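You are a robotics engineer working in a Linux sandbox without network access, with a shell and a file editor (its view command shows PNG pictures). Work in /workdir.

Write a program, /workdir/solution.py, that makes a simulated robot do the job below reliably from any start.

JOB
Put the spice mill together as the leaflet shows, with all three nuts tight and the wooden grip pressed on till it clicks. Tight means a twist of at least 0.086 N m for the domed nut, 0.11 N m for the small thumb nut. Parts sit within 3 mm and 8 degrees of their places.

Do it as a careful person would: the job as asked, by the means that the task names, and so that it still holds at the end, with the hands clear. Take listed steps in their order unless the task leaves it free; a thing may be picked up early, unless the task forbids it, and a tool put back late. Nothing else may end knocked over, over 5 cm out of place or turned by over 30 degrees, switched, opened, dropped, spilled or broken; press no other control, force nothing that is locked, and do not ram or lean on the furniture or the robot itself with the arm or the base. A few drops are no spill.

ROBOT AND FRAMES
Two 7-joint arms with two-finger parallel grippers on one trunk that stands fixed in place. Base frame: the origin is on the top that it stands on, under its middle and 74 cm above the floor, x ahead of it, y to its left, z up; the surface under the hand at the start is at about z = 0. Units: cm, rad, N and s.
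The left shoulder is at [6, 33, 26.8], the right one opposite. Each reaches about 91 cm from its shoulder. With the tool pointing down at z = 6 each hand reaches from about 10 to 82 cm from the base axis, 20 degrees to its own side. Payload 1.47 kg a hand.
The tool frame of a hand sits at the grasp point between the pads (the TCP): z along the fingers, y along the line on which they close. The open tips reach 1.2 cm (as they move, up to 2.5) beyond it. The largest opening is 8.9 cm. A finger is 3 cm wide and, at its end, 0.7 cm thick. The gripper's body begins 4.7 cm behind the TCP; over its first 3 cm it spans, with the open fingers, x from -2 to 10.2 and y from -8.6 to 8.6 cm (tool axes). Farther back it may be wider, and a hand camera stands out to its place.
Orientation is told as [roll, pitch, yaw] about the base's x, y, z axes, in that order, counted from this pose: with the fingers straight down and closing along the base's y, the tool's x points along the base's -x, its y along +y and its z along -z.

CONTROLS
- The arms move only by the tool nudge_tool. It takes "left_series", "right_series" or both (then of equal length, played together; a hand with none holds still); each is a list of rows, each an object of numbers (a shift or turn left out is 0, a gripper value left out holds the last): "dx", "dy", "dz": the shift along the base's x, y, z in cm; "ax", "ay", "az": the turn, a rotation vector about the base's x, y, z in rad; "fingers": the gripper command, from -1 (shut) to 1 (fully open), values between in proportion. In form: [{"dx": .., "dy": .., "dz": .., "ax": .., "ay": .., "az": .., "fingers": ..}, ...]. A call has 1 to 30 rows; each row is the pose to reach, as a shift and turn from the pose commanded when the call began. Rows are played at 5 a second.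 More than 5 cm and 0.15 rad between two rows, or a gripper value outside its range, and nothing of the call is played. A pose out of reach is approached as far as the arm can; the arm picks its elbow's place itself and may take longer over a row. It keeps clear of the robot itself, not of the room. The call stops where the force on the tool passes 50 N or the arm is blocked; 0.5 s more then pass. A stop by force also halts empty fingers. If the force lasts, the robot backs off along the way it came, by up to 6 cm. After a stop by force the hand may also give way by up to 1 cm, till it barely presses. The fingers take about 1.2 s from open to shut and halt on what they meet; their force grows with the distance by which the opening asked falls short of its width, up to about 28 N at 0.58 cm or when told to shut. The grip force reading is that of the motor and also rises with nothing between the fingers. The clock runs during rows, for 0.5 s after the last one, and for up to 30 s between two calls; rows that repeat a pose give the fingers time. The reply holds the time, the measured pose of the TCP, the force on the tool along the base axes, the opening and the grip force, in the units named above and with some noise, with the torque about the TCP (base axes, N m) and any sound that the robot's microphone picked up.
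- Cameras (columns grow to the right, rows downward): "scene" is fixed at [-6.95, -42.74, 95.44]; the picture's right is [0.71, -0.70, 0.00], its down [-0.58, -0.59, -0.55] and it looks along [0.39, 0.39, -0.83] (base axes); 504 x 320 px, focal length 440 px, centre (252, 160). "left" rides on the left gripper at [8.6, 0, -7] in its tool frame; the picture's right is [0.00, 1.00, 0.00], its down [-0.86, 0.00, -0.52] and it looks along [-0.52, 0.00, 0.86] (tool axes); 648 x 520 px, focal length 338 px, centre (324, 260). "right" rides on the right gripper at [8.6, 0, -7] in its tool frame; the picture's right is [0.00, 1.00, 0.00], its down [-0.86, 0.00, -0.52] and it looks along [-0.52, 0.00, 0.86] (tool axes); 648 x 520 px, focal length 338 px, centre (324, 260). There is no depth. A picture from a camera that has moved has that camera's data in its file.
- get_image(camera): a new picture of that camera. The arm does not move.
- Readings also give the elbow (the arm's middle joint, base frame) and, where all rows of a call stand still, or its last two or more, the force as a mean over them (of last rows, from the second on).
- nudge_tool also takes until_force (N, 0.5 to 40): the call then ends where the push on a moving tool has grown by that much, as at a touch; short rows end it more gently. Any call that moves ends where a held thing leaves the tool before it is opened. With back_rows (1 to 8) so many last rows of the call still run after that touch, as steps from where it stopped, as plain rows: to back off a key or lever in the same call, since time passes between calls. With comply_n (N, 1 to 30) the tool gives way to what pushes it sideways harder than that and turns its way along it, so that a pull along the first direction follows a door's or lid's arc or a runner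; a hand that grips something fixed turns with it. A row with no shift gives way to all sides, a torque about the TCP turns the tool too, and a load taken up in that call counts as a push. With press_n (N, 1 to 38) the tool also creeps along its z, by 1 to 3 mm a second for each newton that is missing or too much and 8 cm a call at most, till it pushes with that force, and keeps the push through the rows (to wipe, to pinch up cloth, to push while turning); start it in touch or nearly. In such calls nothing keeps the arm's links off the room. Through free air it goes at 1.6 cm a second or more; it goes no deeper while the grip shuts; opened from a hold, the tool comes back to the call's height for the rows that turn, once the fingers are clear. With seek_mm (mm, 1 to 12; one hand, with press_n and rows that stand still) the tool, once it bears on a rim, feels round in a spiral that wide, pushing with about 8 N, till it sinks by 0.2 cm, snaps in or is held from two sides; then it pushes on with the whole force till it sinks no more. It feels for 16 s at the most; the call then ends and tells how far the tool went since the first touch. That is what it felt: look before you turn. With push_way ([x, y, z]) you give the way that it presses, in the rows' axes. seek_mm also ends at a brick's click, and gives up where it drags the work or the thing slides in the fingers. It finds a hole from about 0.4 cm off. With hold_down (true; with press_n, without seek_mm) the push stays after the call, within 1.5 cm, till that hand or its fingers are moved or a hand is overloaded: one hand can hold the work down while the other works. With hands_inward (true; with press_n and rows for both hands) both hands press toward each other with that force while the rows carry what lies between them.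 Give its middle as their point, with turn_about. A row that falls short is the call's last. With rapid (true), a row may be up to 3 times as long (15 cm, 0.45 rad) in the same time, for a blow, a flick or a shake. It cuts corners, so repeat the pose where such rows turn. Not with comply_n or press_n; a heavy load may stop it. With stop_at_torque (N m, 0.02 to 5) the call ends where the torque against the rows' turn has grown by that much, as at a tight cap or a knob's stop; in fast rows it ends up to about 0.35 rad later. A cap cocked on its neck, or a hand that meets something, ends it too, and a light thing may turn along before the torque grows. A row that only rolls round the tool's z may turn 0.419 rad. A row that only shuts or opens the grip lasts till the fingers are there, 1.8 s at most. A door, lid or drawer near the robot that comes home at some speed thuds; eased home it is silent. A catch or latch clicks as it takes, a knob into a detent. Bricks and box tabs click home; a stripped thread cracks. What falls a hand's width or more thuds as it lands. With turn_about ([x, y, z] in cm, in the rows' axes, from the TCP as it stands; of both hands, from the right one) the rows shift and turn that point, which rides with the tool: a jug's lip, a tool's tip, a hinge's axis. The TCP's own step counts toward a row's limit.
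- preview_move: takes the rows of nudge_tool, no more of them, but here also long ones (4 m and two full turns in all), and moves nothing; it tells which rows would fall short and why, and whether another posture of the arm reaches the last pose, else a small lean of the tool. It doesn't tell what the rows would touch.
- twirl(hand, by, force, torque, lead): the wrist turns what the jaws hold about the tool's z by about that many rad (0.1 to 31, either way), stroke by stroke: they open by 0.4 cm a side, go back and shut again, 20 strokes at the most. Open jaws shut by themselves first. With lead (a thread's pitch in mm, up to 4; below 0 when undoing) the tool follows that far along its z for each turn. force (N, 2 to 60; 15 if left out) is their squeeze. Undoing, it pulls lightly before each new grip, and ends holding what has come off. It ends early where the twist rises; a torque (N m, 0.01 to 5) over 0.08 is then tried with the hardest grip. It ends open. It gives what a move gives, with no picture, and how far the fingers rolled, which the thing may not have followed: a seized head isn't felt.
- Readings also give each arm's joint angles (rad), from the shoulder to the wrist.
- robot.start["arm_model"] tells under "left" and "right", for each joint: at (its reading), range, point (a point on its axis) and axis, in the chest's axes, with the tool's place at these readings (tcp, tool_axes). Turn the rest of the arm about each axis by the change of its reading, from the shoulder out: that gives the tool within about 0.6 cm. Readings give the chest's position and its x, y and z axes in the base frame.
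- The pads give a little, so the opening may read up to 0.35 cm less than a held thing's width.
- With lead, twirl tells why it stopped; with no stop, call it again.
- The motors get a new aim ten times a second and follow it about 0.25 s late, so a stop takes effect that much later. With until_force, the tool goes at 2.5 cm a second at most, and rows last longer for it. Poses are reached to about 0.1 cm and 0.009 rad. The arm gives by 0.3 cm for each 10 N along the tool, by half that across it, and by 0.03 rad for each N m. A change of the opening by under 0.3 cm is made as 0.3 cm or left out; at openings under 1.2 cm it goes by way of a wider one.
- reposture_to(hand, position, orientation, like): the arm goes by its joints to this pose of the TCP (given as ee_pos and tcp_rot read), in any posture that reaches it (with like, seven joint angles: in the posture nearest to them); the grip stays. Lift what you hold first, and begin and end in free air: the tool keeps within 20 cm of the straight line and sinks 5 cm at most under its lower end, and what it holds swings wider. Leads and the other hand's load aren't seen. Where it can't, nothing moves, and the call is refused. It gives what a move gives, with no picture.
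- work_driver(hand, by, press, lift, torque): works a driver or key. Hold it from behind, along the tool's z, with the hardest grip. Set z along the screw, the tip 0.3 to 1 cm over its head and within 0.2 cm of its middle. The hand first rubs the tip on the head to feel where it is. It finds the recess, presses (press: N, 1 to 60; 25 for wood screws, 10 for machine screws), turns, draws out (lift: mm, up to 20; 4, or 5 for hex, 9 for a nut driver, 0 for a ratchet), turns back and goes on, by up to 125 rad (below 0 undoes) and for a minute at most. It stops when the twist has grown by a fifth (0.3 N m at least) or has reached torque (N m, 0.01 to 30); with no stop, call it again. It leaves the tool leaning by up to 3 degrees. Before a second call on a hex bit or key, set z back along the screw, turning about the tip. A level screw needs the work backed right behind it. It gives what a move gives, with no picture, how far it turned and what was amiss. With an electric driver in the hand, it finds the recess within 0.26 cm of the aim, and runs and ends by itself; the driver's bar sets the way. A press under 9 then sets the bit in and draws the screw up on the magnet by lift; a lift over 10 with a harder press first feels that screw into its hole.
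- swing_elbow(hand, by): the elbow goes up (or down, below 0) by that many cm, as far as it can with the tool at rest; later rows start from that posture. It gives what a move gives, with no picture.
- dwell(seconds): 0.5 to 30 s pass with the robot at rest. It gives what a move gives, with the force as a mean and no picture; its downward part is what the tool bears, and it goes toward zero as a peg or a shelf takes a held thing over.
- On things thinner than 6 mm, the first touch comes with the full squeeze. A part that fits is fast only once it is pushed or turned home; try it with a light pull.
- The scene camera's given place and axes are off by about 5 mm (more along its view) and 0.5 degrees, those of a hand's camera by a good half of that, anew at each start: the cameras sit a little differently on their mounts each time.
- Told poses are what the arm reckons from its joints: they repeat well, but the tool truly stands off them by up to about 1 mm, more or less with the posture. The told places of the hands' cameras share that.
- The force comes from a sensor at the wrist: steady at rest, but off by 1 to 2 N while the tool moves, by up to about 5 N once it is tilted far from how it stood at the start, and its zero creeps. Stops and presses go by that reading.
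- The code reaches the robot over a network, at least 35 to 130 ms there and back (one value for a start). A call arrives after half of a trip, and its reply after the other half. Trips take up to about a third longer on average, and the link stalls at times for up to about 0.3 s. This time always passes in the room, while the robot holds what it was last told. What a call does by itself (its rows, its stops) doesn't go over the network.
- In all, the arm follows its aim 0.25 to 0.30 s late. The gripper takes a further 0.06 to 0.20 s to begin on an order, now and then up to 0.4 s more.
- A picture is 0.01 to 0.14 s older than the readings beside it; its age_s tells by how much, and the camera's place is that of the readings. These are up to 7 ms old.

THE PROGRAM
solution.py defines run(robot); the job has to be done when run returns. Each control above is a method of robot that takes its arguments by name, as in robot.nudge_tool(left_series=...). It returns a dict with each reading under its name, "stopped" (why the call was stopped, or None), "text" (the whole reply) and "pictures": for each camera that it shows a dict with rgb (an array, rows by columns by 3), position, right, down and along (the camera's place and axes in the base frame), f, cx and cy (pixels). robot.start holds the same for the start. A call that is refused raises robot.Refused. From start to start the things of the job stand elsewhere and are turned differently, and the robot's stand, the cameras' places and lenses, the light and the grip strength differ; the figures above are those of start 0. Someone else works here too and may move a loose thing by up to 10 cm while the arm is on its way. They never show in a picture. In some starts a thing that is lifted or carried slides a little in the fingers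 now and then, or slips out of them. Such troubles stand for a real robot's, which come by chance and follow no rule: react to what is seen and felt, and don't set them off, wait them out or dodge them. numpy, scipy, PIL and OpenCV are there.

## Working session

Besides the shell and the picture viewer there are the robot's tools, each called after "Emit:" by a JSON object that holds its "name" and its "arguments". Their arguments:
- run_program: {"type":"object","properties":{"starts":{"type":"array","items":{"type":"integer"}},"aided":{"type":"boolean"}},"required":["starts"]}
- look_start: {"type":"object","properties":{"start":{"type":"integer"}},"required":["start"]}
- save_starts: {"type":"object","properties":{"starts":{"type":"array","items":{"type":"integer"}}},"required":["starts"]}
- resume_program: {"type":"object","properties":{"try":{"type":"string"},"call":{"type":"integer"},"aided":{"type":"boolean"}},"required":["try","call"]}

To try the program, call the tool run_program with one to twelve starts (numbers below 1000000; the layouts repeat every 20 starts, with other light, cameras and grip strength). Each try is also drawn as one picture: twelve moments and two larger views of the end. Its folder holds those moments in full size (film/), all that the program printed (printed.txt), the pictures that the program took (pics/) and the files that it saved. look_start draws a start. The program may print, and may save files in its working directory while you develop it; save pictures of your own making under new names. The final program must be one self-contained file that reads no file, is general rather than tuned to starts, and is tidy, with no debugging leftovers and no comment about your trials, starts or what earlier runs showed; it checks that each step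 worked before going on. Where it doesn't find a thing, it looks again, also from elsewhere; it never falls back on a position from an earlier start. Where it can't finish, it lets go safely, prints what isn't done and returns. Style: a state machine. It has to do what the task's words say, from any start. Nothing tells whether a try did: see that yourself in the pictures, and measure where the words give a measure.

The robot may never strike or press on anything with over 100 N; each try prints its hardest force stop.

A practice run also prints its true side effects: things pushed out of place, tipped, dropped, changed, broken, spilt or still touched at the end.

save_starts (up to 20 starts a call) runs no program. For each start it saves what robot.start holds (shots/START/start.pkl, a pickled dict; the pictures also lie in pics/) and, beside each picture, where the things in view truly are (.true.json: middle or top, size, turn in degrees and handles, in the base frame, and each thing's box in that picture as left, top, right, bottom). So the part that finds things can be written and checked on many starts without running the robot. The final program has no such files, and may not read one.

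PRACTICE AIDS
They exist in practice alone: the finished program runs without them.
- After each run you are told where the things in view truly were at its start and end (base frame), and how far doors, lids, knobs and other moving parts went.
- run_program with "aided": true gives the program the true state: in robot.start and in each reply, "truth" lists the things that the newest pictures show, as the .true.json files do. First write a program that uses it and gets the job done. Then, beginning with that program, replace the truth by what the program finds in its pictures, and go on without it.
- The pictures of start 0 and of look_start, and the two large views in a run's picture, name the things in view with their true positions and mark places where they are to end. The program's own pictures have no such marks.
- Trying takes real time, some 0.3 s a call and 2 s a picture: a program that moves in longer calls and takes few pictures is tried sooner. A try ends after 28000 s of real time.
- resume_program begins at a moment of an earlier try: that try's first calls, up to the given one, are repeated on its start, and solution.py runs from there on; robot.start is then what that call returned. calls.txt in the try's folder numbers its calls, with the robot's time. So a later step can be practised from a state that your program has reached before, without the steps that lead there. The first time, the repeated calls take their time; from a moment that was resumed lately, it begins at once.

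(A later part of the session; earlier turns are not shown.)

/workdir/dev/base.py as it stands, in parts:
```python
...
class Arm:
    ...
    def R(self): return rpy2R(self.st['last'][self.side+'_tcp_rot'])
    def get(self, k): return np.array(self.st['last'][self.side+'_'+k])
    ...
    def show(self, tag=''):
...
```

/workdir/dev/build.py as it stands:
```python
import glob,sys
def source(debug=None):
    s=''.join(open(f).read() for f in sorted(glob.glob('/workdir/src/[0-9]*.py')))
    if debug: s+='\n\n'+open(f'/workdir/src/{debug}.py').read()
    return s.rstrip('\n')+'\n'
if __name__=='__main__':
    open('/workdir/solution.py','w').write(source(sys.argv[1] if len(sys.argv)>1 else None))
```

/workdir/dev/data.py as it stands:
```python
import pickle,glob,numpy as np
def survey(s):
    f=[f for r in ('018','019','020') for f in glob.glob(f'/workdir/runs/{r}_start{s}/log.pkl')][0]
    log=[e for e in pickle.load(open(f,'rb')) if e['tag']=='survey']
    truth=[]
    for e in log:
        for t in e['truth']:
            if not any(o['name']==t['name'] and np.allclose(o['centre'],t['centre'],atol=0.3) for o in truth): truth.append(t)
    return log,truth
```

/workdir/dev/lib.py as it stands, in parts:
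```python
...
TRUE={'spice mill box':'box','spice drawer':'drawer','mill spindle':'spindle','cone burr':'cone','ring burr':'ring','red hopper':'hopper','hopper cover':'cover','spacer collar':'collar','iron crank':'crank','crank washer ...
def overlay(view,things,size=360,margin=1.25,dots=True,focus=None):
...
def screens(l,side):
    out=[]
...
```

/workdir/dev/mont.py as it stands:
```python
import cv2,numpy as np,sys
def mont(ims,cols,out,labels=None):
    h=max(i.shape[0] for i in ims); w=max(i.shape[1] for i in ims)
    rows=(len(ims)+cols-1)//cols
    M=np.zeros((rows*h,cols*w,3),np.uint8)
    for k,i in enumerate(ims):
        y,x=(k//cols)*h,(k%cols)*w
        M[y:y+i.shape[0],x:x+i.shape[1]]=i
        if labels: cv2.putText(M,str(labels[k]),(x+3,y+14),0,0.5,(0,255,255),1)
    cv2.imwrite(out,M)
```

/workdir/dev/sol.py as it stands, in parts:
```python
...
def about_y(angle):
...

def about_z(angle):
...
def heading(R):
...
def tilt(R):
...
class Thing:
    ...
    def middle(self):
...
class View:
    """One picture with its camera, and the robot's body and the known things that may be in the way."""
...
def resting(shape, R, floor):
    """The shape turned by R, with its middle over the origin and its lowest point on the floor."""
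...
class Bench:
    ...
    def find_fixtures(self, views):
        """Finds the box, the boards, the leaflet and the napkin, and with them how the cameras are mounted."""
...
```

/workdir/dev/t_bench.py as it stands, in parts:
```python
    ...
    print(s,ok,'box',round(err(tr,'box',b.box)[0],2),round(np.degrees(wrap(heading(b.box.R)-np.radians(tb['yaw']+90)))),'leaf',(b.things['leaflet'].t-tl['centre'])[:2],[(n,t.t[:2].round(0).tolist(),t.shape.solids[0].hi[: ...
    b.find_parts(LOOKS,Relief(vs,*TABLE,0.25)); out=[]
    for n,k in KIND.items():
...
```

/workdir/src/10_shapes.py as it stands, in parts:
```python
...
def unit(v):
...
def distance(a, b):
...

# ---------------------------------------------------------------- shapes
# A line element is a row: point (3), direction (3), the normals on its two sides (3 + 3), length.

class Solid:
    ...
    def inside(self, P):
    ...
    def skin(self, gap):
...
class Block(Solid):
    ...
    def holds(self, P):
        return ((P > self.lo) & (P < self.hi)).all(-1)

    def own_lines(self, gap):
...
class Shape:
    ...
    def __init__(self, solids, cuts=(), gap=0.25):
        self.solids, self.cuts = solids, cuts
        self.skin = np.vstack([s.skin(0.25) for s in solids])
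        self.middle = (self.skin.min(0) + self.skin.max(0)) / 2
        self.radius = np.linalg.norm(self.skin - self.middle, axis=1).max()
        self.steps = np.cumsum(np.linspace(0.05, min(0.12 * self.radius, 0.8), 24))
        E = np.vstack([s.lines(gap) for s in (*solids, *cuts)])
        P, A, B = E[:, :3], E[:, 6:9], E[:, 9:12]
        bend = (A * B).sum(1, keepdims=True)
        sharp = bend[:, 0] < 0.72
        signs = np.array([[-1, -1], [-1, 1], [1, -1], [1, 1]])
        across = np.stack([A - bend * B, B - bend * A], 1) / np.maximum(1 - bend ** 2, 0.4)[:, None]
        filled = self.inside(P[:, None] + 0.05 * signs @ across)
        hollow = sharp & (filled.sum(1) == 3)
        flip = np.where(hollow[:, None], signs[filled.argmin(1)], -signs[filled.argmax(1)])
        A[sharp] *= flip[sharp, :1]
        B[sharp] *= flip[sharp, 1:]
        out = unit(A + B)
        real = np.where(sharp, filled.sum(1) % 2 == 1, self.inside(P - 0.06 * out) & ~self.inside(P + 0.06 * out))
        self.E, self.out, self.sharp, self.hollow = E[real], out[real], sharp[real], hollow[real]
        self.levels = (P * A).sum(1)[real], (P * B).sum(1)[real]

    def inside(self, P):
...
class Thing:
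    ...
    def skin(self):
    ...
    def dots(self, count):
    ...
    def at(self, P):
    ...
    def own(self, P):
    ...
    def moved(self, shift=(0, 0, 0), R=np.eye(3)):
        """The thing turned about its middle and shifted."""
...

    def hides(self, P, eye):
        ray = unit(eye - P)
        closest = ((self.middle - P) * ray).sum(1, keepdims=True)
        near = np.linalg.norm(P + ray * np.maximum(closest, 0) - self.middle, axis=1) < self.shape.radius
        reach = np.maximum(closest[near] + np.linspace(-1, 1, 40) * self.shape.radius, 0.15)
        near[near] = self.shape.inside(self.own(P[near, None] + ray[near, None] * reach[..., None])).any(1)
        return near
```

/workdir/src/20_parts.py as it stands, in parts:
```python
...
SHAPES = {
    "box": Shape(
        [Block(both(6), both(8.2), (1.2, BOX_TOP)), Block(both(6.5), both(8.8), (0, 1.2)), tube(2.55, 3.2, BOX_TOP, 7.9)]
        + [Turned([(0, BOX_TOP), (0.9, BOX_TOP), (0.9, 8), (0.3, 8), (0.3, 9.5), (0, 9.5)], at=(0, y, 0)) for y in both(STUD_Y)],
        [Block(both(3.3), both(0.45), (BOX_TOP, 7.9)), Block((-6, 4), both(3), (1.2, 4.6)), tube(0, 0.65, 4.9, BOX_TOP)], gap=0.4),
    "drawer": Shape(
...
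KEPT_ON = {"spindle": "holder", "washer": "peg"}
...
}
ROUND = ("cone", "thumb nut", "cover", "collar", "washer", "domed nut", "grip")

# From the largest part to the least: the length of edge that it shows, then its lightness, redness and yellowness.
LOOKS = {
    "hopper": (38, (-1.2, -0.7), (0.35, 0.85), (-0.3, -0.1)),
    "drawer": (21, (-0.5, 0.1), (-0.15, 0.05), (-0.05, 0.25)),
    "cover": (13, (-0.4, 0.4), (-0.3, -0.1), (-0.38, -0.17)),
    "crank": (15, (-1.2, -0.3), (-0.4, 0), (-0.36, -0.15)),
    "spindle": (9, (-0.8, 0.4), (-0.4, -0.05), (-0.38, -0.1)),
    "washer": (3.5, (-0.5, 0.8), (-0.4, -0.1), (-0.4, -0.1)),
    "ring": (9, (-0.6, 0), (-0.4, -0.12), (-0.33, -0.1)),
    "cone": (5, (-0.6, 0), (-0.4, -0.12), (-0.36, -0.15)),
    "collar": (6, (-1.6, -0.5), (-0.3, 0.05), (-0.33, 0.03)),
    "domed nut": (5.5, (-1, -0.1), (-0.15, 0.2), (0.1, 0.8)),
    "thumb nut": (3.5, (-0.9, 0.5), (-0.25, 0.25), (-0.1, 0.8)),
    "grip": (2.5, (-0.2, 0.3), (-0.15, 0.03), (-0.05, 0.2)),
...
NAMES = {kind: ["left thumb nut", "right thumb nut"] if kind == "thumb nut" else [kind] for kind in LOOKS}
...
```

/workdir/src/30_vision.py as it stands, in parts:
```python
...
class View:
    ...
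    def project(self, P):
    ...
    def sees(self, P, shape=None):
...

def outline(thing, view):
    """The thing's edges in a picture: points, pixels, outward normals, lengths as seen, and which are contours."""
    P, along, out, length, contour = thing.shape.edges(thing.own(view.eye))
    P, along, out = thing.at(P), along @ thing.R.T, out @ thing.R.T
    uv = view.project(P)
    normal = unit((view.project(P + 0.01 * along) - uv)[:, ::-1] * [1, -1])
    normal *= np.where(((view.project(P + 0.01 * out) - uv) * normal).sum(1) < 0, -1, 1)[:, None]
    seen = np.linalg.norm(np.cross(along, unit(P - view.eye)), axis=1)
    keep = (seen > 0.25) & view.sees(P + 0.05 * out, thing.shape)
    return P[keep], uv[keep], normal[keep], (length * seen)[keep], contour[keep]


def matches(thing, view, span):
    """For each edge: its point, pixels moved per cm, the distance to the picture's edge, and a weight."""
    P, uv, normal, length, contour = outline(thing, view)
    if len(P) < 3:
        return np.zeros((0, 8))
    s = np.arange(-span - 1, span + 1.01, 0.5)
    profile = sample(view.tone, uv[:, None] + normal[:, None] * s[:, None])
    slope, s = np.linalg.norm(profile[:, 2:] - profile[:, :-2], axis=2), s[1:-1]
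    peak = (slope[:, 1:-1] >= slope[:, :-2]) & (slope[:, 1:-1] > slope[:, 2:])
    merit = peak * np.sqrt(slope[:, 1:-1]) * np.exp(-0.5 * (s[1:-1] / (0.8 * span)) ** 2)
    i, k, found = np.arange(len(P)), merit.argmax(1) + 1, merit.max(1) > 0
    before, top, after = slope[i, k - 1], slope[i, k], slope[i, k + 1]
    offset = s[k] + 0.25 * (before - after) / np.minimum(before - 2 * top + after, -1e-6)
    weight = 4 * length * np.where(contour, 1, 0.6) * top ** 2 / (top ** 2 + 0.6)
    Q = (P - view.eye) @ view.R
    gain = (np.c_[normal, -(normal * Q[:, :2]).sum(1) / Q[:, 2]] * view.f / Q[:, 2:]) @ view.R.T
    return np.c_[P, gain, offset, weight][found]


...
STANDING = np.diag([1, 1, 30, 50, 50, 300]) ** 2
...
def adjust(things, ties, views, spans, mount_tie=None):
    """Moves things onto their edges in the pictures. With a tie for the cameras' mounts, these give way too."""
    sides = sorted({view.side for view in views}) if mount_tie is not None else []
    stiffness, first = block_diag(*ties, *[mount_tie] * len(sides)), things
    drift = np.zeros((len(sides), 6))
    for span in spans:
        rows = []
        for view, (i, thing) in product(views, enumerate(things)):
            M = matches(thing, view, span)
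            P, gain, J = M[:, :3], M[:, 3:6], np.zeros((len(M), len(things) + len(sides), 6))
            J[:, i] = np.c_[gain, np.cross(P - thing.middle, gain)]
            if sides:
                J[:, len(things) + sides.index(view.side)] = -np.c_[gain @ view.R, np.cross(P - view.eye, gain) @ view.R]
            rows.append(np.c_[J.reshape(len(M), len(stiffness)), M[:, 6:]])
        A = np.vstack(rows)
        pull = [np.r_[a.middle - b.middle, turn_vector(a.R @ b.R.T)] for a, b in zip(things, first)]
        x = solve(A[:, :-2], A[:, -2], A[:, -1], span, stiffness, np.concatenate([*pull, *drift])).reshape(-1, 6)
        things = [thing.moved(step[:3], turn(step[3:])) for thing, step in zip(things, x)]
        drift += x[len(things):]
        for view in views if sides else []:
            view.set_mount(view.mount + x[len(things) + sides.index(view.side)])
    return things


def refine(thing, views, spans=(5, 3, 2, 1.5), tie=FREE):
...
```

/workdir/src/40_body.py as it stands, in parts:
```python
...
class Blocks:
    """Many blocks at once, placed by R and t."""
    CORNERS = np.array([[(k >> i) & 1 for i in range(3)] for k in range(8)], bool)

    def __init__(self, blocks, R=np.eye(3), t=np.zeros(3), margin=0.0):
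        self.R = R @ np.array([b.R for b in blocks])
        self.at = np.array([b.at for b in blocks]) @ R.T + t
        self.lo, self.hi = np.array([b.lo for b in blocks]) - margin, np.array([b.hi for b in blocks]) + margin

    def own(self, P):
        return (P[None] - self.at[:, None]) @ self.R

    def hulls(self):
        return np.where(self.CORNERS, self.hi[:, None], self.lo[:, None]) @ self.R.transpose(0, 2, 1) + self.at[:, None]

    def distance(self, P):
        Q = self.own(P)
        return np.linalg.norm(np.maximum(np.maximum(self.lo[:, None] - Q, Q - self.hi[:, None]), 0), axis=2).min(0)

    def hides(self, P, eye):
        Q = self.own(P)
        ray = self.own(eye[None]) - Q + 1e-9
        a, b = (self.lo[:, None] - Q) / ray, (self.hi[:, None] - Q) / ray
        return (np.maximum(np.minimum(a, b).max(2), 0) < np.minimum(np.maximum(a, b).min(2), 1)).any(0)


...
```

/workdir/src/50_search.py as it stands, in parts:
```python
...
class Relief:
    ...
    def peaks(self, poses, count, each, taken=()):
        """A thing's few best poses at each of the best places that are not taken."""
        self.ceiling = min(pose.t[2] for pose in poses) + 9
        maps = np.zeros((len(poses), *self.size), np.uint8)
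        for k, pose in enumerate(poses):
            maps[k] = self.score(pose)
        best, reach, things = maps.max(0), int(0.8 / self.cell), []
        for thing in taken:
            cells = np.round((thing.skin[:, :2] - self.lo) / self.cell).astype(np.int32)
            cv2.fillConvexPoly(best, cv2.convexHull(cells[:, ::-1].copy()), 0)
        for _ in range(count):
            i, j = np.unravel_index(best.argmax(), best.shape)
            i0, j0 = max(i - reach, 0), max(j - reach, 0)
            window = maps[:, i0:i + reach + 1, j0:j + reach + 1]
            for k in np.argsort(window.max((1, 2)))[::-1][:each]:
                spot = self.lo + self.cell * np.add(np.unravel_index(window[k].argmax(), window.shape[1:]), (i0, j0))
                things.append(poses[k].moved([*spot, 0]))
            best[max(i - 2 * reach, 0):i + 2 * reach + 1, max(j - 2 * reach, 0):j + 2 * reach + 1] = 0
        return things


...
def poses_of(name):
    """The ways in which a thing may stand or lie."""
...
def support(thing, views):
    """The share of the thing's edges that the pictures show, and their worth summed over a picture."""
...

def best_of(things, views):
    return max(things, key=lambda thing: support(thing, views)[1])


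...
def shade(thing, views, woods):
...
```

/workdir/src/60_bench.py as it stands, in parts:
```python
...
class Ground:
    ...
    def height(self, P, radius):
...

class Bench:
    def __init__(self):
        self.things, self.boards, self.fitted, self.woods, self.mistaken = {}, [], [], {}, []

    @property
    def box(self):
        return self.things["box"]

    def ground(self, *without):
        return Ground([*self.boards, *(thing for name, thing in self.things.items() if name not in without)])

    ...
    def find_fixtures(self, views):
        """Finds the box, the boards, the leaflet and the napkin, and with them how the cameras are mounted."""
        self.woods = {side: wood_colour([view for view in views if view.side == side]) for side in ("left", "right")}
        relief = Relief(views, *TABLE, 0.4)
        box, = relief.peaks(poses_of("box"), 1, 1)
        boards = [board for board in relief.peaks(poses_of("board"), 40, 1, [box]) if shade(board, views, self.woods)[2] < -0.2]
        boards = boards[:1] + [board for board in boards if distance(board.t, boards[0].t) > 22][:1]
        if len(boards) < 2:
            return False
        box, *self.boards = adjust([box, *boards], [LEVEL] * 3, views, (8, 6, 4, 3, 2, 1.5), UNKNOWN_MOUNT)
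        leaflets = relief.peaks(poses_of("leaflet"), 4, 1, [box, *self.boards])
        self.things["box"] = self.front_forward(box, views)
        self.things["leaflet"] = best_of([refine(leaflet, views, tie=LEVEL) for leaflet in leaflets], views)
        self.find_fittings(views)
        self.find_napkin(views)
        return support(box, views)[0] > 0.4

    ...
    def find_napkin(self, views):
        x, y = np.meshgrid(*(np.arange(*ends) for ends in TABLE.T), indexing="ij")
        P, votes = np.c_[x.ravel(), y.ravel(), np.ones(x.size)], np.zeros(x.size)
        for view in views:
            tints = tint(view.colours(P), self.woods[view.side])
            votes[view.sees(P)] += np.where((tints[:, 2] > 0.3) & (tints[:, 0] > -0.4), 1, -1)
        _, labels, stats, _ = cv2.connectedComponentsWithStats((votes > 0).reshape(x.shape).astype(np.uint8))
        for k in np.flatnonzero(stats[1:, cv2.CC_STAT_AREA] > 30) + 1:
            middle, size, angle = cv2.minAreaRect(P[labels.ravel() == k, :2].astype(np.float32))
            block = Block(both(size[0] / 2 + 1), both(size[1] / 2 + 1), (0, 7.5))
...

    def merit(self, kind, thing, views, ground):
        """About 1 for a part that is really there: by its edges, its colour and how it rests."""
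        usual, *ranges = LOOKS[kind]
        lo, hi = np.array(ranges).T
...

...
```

```bash
cd /workdir && python - <<'E'
p='src/10_shapes.py'; s=open(p).read()
s=s.replace('''        return ((P > self.lo) & (P < self.hi)).all(-1)
''','''        between = (P > self.lo) & (P < self.hi)
        return between[..., 0] & between[..., 1] & between[..., 2]
''')
s=s.replace('''        self.middle = (self.skin.min(0) + self.skin.max(0)) / 2
''','''        self.lo, self.hi = self.skin.min(0), self.skin.max(0)
        self.middle = (self.lo + self.hi) / 2
''')
i=s.index('    def hides(self, P, eye):')
s=s[:i]+'''    def hides(self, P, eye):
        Q = self.own(P)
        ray = unit(self.own(eye) - Q)
        enter, leave = crossing(Q, ray, self.shape.lo, self.shape.hi)
        near = np.maximum(enter, 0.15) < np.minimum(leave, distance(eye, P[0]))
        if near.any():
            reach = np.linspace(np.maximum(enter[near], 0.15), leave[near], 22, axis=1)[:, 1:-1]
            near[near] = self.shape.inside(Q[near, None] + ray[near, None] * reach[..., None]).any(1)
        return near


'''
s=s.replace('''# ---------------------------------------------------------------- shapes
''','''def crossing(P, ray, lo, hi):
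    """Where rays enter and leave a block."""
    a, b = (lo - P) / (ray + 1e-9), (hi - P) / (ray + 1e-9)
    a, b = np.minimum(a, b), np.maximum(a, b)
    return np.maximum(np.maximum(a[..., 0], a[..., 1]), a[..., 2]), np.minimum(np.minimum(b[..., 0], b[..., 1]), b[..., 2])


# ---------------------------------------------------------------- shapes
''')
open(p,'w').write(s)
p='src/40_body.py'; s=open(p).read()
s=s.replace('''        ray = self.own(eye[None]) - Q + 1e-9
        a, b = (self.lo[:, None] - Q) / ray, (self.hi[:, None] - Q) / ray
        return (np.maximum(np.minimum(a, b).max(2), 0) < np.minimum(np.maximum(a, b).min(2), 1)).any(0)
''','''        enter, leave = crossing(Q, self.own(eye[None]) - Q, self.lo[:, None], self.hi[:, None])
        return (np.maximum(enter, 0) < np.minimum(leave, 1)).any(0)
''')
s=s.replace('''    def hulls(self):
        return np.where(self.CORNERS, self.hi[:, None], self.lo[:, None]) @ self.R.transpose(0, 2, 1) + self.at[:, None]

''','').replace('''    CORNERS = np.array([[(k >> i) & 1 for i in range(3)] for k in range(8)], bool)
''','')
open(p,'w').write(s)
p='src/30_vision.py'; s=open(p).read()
i=s.index('def outline('); j=s.index('    if len(P) < 3:')
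s=s[:i]+'''def edges_seen(thing, view):
    """The thing's edges that a picture shows, in its own frame, with their lengths as seen."""
    eye = thing.own(view.eye)
    P, along, out, length, contour = thing.shape.edges(eye)
    seen = np.sqrt(np.maximum(1 - (along * unit(P - eye)).sum(1) ** 2, 0))
    keep = (seen > 0.25) & view.sees(thing.at(P + 0.05 * out), thing.shape)
    return P[keep], along[keep], out[keep], (length * seen)[keep], contour[keep]


def outline(thing, view, edges=None):
    """The thing's edges in a picture: points, pixels, outward normals, lengths as seen, and which are contours."""
    P, along, out, length, contour = edges or edges_seen(thing, view)
    P, along, out = thing.at(P), along @ thing.R.T, out @ thing.R.T
    uv = view.project(P)
    normal = unit((view.project(P + 0.01 * along) - uv)[:, ::-1] * [1, -1])
    normal *= np.where(((view.project(P + 0.01 * out) - uv) * normal).sum(1) < 0, -1, 1)[:, None]
    return P, uv, normal, length, contour


def matches(thing, view, edges, span):
    """For each edge: its point, pixels moved per cm, the distance to the picture's edge, and a weight."""
    P, uv, normal, length, contour = outline(thing, view, edges)
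'''+s[j:]
s=s.replace('''    for span in spans:
        rows = []
        for view, (i, thing) in product(views, enumerate(things)):
            M = matches(thing, view, span)
''','''    for k, span in enumerate(spans):
        if k % 3 == 0:
            pairs = [(i, view, edges_seen(thing, view)) for i, thing in enumerate(things) for view in views]
        rows = []
        for i, view, edges in pairs:
            M = matches(things[i], view, edges, span)
''').replace("np.cross(P - thing.middle, gain)]\n            if sides","np.cross(P - things[i].middle, gain)]\n            if sides")
open(p,'w').write(s)
p='src/20_parts.py'; s=open(p).read()
s=s.replace('"spindle": (9, (-0.8, 0.4), (-0.4, -0.05), (-0.38, -0.1))','"spindle": (4.5, (-0.8, 0.4), (-0.4, -0.15), (-0.35, -0.1))')
open(p,'w').write(s)
p='src/60_bench.py'; s=open(p).read()
s=s.replace("np.where((tints[:, 2] > 0.3) & (tints[:, 0] > -0.4), 1, -1)","np.where(tints[:, 2] > 0.4, 1, -0.5)")
i=s.index('    def merit(')
s=s[:i]+'''    def off_colour(self, kind, thing, views):
        lo, hi = np.array(LOOKS[kind][1:]).T
        colour = shade(thing, views, self.woods)
        return (((colour - np.clip(colour, lo, hi)) / (0.4, 0.15, 0.15)) ** 2).sum()

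    def merit(self, kind, thing, views, ground):
        """About 1 for a part that is really there: by its edges, its colour and how it rests."""
        P = thing.dots(300)
        gaps = P[:, 2] - ground.height(P, 0.2)
        unsteady = max(gaps.min() - 0.3, 0) + (0 if kind in KEPT_ON else 2 * np.mean(gaps < -0.35))
        return support(thing, views)[1] / LOOKS[kind][0] - min(self.off_colour(kind, thing, views), 2) - unsteady

    def candidates(self, kind, relief, count, each):
        """Where a part of this kind may be, with its merit, the best first."""
        ground, found, keeper = self.ground(), [], self.things.get(KEPT_ON.get(kind))
        if keeper:
            thing = refine(Thing(SHAPES[kind], keeper.R, keeper.t), relief.views, (3, 2, 1.5), STANDING)
            merit = self.merit(kind, thing, relief.views, ground)
            if merit > 0.45:
                return [(merit, thing)]
        taken = [thing for name, thing in self.things.items() if name not in ("rails", "peg")]
        taken += [thing for thing in self.mistaken if thing.shape is SHAPES[kind]]
        for poses in relief.peaks(poses_of(kind), count, each, taken):
            views = best_views(poses[0], relief.views)
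            if views and self.off_colour(kind, poses[0], views) < 2:
                things = [refine(pose, views, (4, 3, 2)) for pose in poses]
                found += [(self.merit(kind, thing, views, ground), thing) for thing in things]
        return sorted(found, key=lambda pair: -pair[0])

    def find_parts(self, relief):
        """Enters the parts that are not yet known and that the pictures show."""
        for kind, names in NAMES.items():
            missing = [name for name in names if name not in self.things]
            found = self.candidates(kind, relief, int(4 + 60 / LOOKS[kind][0]), 4) if missing else []
            for name in missing:
                if found and found[0][0] > 0.25:
                    self.things[name] = found[0][1]
                    found = [pair for pair in found if distance(pair[1].middle, self.things[name].middle) > 1.8]


'''
s=s.replace('''        box, = relief.peaks(poses_of("box"), 1, 1)
        boards = [board for board in relief.peaks(poses_of("board"), 40, 1, [box]) if shade(board, views, self.woods)[2] < -0.2]
''','''        (box,), = relief.peaks(poses_of("box"), 1, 1)
        boards = [board for board, in relief.peaks(poses_of("board"), 40, 1, [box]) if shade(board, views, self.woods)[2] < -0.2]
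''').replace("for leaflet in leaflets]","for leaflet, in leaflets]")
open(p,'w').write(s)
p='src/50_search.py'; s=open(p).read()
s=s.replace('''maps.max(0), int(0.8 / self.cell), []
''','''maps.max(0), int(0.8 / self.cell), []
''').replace("best, reach, things = maps","best, reach, places = maps").replace('''            for k in np.argsort(window.max((1, 2)))[::-1][:each]:
                spot = self.lo + self.cell * np.add(np.unravel_index(window[k].argmax(), window.shape[1:]), (i0, j0))
                things.append(poses[k].moved([*spot, 0]))
''','''            places.append([])
            for k in np.argsort(window.max((1, 2)))[::-1][:each]:
                spot = self.lo + self.cell * np.add(np.unravel_index(window[k].argmax(), window.shape[1:]), (i0, j0))
                places[-1].append(poses[k].moved([*spot, 0]))
''').replace('''j + 2 * reach + 1] = 0
        return things''','''j + 2 * reach + 1] = 0
        return places''')
s=s.replace('''def best_of(''','''def best_views(thing, views):
    """Up to five pictures that show the thing largest and most freely."""
    P = thing.dots(20)
    worth = [view.sees(P, thing.shape).mean() / distance(view.eye, thing.middle) for view in views]
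    return [views[k] for k in np.argsort(worth)[::-1][:5] if worth[k] > 0]


def best_of(''')
open(p,'w').write(s)
E
sed -i 's/b.find_parts(LOOKS,Relief/b.find_parts(Relief/' dev/t_bench.py
export OMP_NUM_THREADS=1 OPENBLAS_NUM_THREADS=1; (timeout 500 python dev/t_bench.py 0 1 2 3 4 5 6 7 8 9 > /tmp/a.txt 2>&1 & timeout 500 python dev/t_bench.py 10 11 12 13 14 15 16 17 18 19 > /tmp/b.txt 2>&1; wait); cat /tmp/a.txt /tmp/b.txt | sed 's/leaf \[[^]]*\]//'
```

```text
0 True box 0.09 0  [('napkin 8', [59.0, 46.0], [10.0, 8.0])] [[59.1, 47.2, 2.1]]
     3.0 15.4 hoppe 0.9; drawe 0.8; cover 1.1; crank 0.8; spind 0.8; washe 0.9; ring 0.8; cone 0.5 ERR0.8 T0/148; colla 1.3 T0/178; domed 0.9 ERR0.7; thumb 1.3; thumb 1.2; grip 1.1
1 True box 0.22 0  [('napkin 13', [60.0, 55.0], [8.0, 8.0])] [[59.1, 57.2, 2.1]]
     3.2 16.1 hoppe 1.0; drawe 1.0; cover 1.0; crank 0.6; spind 0.9; washe 1.0; ring 0.9; cone 0.5 ERR37.7; collar MISSING; domed 0.8; thumb 1.0; thumb 0.5; grip 0.7
2 True box 0.1 0  [('napkin 9', [60.0, 55.0], [8.0, 8.0])] [[59.1, 57.2, 2.1]]
     2.7 15.2 hoppe 0.9; drawe 1.0; cover 1.0; crank 1.0; spind 0.9; washe 1.0; ring 1.0; cone 1.3; colla 0.6; domed 1.0; thumb 1.1; thumb 1.1 T0/22; grip 0.9 T88/70
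3 True box 0.06 0  [('napkin 8', [60.0, 55.0], [8.0, 7.0])] [[59.1, 57.2, 2.1]]
     2.5 14.6 hoppe 0.9; drawe 1.1; cover 1.1; crank 0.8; spind 0.9; washe 1.1; ring 1.0; cone 0.7; colla 0.8; domed 0.9; thumb 1.0; thumb 0.9; grip 1.3
4 True box 0.11 0  [('napkin 10', [60.0, 51.0], [9.0, 7.0])] [[59.1, 52.2, 2.1]]
     2.5 14.9 hoppe 0.9; drawe 0.9; cover 1.1; crank 1.1; spind 1.0; washe 0.7; ring 1.1; cone 1.4; colla 1.2; domed 0.8; thumb 1.2; thumb 1.1; grip 0.4 T57/17
5 True box 0.08 0  [('napkin 7', [59.0, 47.0], [10.0, 8.0])] [[59.1, 47.2, 2.1]]
     2.7 14.1 hoppe 0.9; drawe 0.9; cover 1.2; crank 0.9; spind 0.9; washe 1.2; ring 1.1; cone 1.0; colla 1.3; domed 1.1; thumb 1.0; thumb 0.8; grip 1.0
6 True box 0.09 0  [('napkin 8', [59.0, 54.0], [8.0, 7.0])] [[59.1, 57.2, 2.1]]
     2.8 14.7 hoppe 1.0; drawe 1.1; cover 0.9; crank 1.0; spind 0.9; washe 1.2; ring 0.9; cone 1.2; colla 1.0 T0/16; domed 0.9; thumb 1.1; thumb 1.0; grip 1.2
7 True box 0.16 0  [('napkin 10', [60.0, 46.0], [10.0, 7.0])] [[59.1, 47.2, 2.1]]
     2.6 15.7 hoppe 0.9; drawe 1.0; cover 1.2; crank 1.1; spind 0.8; washe 0.9; ring 1.3; cone 0.6 ERR0.7 T0/145; colla 0.9; domed 1.2; thumb 1.3; thumb 1.1; grip 1.3
8 True box 0.08 0  [('napkin 11', [54.0, 48.0], [10.0, 8.0])] [[54.1, 47.2, 2.1]]
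     3.0 16.7 hoppe 0.9; drawe 0.8; cover 1.1; crank 1.3; spind 0.7; washe 0.9; ring 1.2; cone 1.1; colla 1.3; domed 1.0; thumb 1.3; thumb 1.0; grip 0.9
9 True box 0.05 0  [('napkin 8', [60.0, 43.0], [11.0, 7.0])] [[59.1, 42.2, 2.1]]
     3.1 18.8 hoppe 0.9; drawe 1.0; cover 1.1; crank 0.9; spind 0.9; washe 1.2; ring 1.0; cone 1.3; colla 1.0 T0/178; domed 1.0 T0/27; thumb 1.2; thumb 1.1; grip 1.2
10 True box 0.15 0  [('napkin 8', [55.0, 47.0], [11.0, 7.0])] [[54.1, 47.2, 2.1]]
     3.2 16.8 hoppe 0.9; drawe 0.9; cover 1.1; crank 1.0 ERR1.7 T0/176; spind 0.6; washe 1.1; ring 1.2; cone 1.1; colla 1.1; domed 0.8; thumb 1.1; thumb 1.1; grip 1.0
11 True box 0.09 0  [('napkin 12', [55.0, 52.0], [10.0, 7.0])] [[54.1, 52.2, 2.1]]
     3.2 16.5 hoppe 0.9; drawe 0.7; cover 1.1; crank 1.0; spind 0.7; washe 0.8; ring 1.1; cone 1.3; colla 0.9; domed 1.1; thumb 1.2; thumb 0.9; grip 1.1
12 True box 0.25 -1  [('napkin 8', [55.0, 52.0], [11.0, 7.0])] [[54.1, 52.2, 2.1]]
     2.7 15.1 hoppe 0.9; drawe 0.8; cover 1.0; crank 1.0; spind 0.7; washe 0.6; ring 0.9; cone 1.3; colla 1.1 T0/177; domed 1.3; thumb 1.1; thumb 0.6; grip 0.7 T143/17
13 True box 0.15 1  [('napkin 8', [60.0, 47.0], [10.0, 8.0])] [[59.1, 47.2, 2.1]]
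     2.9 14.5 hoppe 0.9; drawe 0.9; cover 1.1; crank 1.0; spind 1.0; washe 1.1; ring 1.2; cone 1.2; colla 0.8; domed 1.0; thumb 1.0; thumb 0.9; grip 0.8
14 True box 0.12 0  [('napkin 7', [60.0, 47.0], [10.0, 7.0])] [[59.1, 47.2, 2.1]]
     3.0 14.5 hoppe 0.8; drawe 0.8; cover 1.1; crank 1.2; spind 0.9; washe 0.6; ring 1.1; cone 0.6 T0/22; colla 1.0; domed 1.2; thumb 1.1; thumb 1.1; grip 0.9
15 True box 0.05 0  [('napkin 9', [60.0, 55.0], [8.0, 7.0])] [[59.1, 57.2, 2.1]]
     2.5 14.4 hoppe 0.7; drawe 1.1; cover 0.9; crank 0.7; spind 1.0; washe 1.1; ring 0.9; cone 1.4; colla 1.2 T0/176; domed 0.8; thumb 1.1; right thumb nut MISSING; grip 0.8
16 True box 0.08 0  [('napkin 7', [55.0, 52.0], [11.0, 7.0])] [[54.1, 52.2, 2.1]]
     2.5 16.4 hoppe 1.0; drawe 0.9; cover 0.8; crank 0.8; spind 0.7; washe 0.7; ring 1.2; cone 1.3; colla 1.0; domed 1.0 T0/16; thumb 0.8; thumb 0.7 T0/25; grip 0.8
17 True box 0.13 0  [('napkin 14', [60.0, 47.0], [10.0, 7.0])] [[59.1, 47.2, 2.1]]
     3.2 16.0 hoppe 1.0; drawe 0.9; cover 1.0; crank 1.0; spind 1.1; washe 0.8; ring 1.3; cone 1.4; colla 0.7; domed 0.9 T0/17; thumb 0.9; thumb 0.7; grip 0.7
18 True box 0.12 -1  [('napkin 8', [60.0, 27.0], [11.0, 7.0])] [[59.1, 27.2, 2.1]]
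     2.6 15.9 hoppe 0.9; drawe 0.9; cover 1.3; crank 1.1; spind 0.6; washe 1.0; ring 0.7; cone 1.1; collar MISSING; domed 1.1; thumb 1.2; thumb 1.2; grip 1.2
19 True box 0.18 0  [('napkin 8', [56.0, 53.0], [11.0, 7.0])] [[54.1, 52.2, 2.1]]
     3.0 19.2 hoppe 0.9; drawe 0.8; cover 0.8; crank 0.8; spind 0.7; washe 0.9; ring 1.0; cone 1.4; colla 0.9; domed 1.1; thumb 1.1; thumb 0.5 T0/16; grip 0.8
```

```bash
cd /workdir && cat > dev/t_miss.py <<'E'
from lib import *
ims=[]
for s,kind,c in ((1,'cone',(45,33)),(15,'thumb nut',(11,-14)),(18,'collar',(47,-53)),(0,'cone',(43,25))):
    log,tr=survey_data(s); b=Bench()
    vs=[View(e['pic'],e['side'],np.zeros(6),screens(e['last'],e['side']),b.things) for e in log]
    b.find_fixtures(vs)
    t=min((t for t in tr if TRUE.get(t['name'])==kind),key=lambda t:distance(t['centre'][:2],c))
    th=Thing(SHAPES[kind],np.eye(3),np.array(t['centre'])-SHAPES[kind].middle); use=best_views(th,vs)
    th=refine(th,use); print(s,t['centre'],len(use),support(th,use),shade(th,use,b.woods),b.merit(kind,th,use,b.ground()),tilt(th.R))
    ims+=[overlay(v,th,200,2.5,dots=False) for v in use]+[np.zeros((200,200,3),np.uint8)]*(5-len(use))
mont(ims,5,'m1.png')
E
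python dev/t_miss.py
```

```text
1 [45.3, 33.0, 1.8] 5 (np.float64(0.6715343689318781), np.float64(5.210454009572468)) [-0.22 -0.26 -0.29] 1.0420908019144934 0.04195825630521519
15 [10.6, -14.3, 1.0] 3 (np.float64(0.7112859224086748), np.float64(3.895255908064631)) [ 0.3  -0.2  -0.28] -0.25016949073898065 0.031228058732073457
18 [46.9, -53.2, 1.0] 4 (np.float64(0.5423435455839605), np.float64(1.6605826766841811)) [-1.08 -0.1  -0.2 ] 0.23754809317285372 0.057829659101087665
0 [43.4, 24.7, 1.8] 5 (np.float64(0.7235054143188996), np.float64(6.171333463809319)) [-0.12 -0.35 -0.32] 1.2342666927618637 0.0691188969570588
```

View /workdir/m1.png

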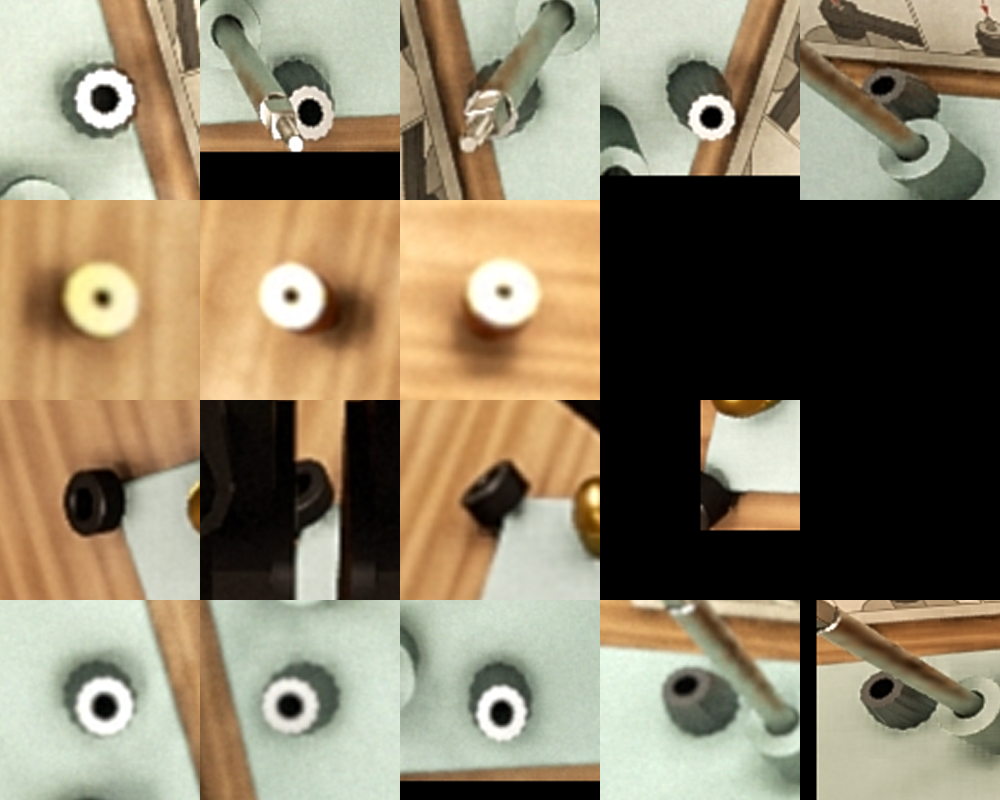

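```bash
cd /workdir && python - <<'E'
p='src/20_parts.py'; s=open(p).read()
s=s.replace('(-0.25, 0.25), (-0.1, 0.8))','(-0.25, 0.25), (-0.25, 0.8))').replace('"cone": (5, (-0.6, 0),','"cone": (5, (-0.6, 0.2),')
s=s.replace('''"domed nut", "grip")
''','''"domed nut", "grip")
SAME_WAY_UP = ("collar", "washer")
''',1)
open(p,'w').write(s)
p='src/60_bench.py'; s=open(p).read()
s=s.replace('''                things = [refine(pose, views, (4, 3, 2)) for pose in poses]
''','''                things = [refine(pose, views, (4, 3, 2)) for pose in (*poses, ground.stand(poses[0]))]
''')
s=s.replace('''

class Bench:''','''
    def stand(self, thing, flip=0.0):
        """The thing stood on its foot, or with a flip on its head, at the place where it is."""
        R = about_z(heading(thing.R @ about_y(flip))) @ about_y(flip)
        level = resting(thing.shape, R, 0).moved([*thing.middle[:2], 0])
        return level.moved(np.median(self.height(level.dots(100), 0.2)) * UP)


class Bench:''')
open(p,'w').write(s)
E
export OMP_NUM_THREADS=1 OPENBLAS_NUM_THREADS=1; (timeout 500 python dev/t_bench.py 0 1 2 3 4 5 6 7 8 9 > /tmp/a.txt 2>&1 & timeout 500 python dev/t_bench.py 10 11 12 13 14 15 16 17 18 19 > /tmp/b.txt 2>&1; wait); cat /tmp/a.txt /tmp/b.txt | grep -v napkin | grep -n -E 'ERR|MISS| T[0-9]'
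```

```text
1:     3.1 17.5 hoppe 0.9; drawe 0.8; cover 1.1; crank 0.8; spind 0.8; washe 0.9; ring 0.8; cone 1.3; colla 1.3 T0/178; domed 0.9 ERR0.7; thumb 1.3; thumb 1.3; grip 1.1
3:     2.7 18.1 hoppe 0.9; drawe 1.0; cover 1.0; crank 1.0; spind 0.9; washe 1.0; ring 1.0; cone 1.3; colla 0.6; domed 1.0; thumb 1.1; thumb 1.1 T0/22; grip 0.9 T88/70
5:     2.5 16.5 hoppe 0.9; drawe 0.9; cover 1.0; crank 1.1; spind 1.0; washe 0.7; ring 1.1; cone 1.4; colla 1.2; domed 0.8; thumb 1.2; thumb 1.1; grip 0.4 T57/17
7:     2.9 17.5 hoppe 1.0; drawe 1.1; cover 0.9; crank 1.0; spind 0.9; washe 1.2; ring 0.9; cone 1.3; colla 1.0 T0/16; domed 0.9; thumb 1.1; thumb 1.0; grip 1.2
8:     3.2 18.1 hoppe 0.9; drawe 1.0; cover 1.2; crank 1.1; spind 0.8; washe 0.9; ring 1.3; cone 0.6 ERR0.7 T0/145; colla 0.9; domed 1.2; thumb 1.3; thumb 1.1; grip 1.3
10:     2.8 18.5 hoppe 0.9; drawe 1.0; cover 1.1; crank 0.9; spind 0.9; washe 1.2; ring 1.0; cone 1.3; colla 1.0 T0/178; domed 1.0 T0/27; thumb 1.2; thumb 1.1; grip 1.2
11:     3.1 17.5 hoppe 0.9; drawe 0.9; cover 1.1; crank 1.0 ERR1.7 T0/176; spind 0.6; washe 1.1; ring 1.2; cone 1.1; colla 1.1; domed 0.8; thumb 1.1; thumb 1.1; grip 1.0
13:     2.6 18.1 hoppe 0.9; drawe 0.8; cover 1.0; crank 1.0; spind 0.7; washe 0.6; ring 0.9; cone 1.3; colla 1.1; domed 1.3; thumb 1.1; thumb 0.7; grip 0.7 T143/17
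16:     2.8 17.4 hoppe 0.7; drawe 1.1; cover 0.9; crank 0.7; spind 1.0; washe 1.1; ring 0.9; cone 1.4; colla 1.2 T0/176; domed 0.8; thumb 1.1; thumb 1.1; grip 0.8
17:     2.7 18.7 hoppe 1.0; drawe 0.9; cover 0.8; crank 0.8; spind 0.7; washe 0.7; ring 1.2; cone 1.3; colla 1.0; domed 1.0 T0/16; thumb 0.8; thumb 0.7 T0/25; grip 0.8
18:     3.7 18.8 hoppe 1.0; drawe 0.9; cover 1.0; crank 1.0; spind 1.1; washe 0.8; ring 1.3; cone 1.4; colla 0.7; domed 0.9 T0/17; thumb 0.9; thumb 0.7; grip 0.7
19:     2.9 16.9 hoppe 0.9; drawe 0.9; cover 1.3; crank 1.1; spind 0.6; washe 1.0; ring 0.9; cone 1.1; collar MISSING; domed 1.1; thumb 1.2; thumb 1.2; grip 1.2
```

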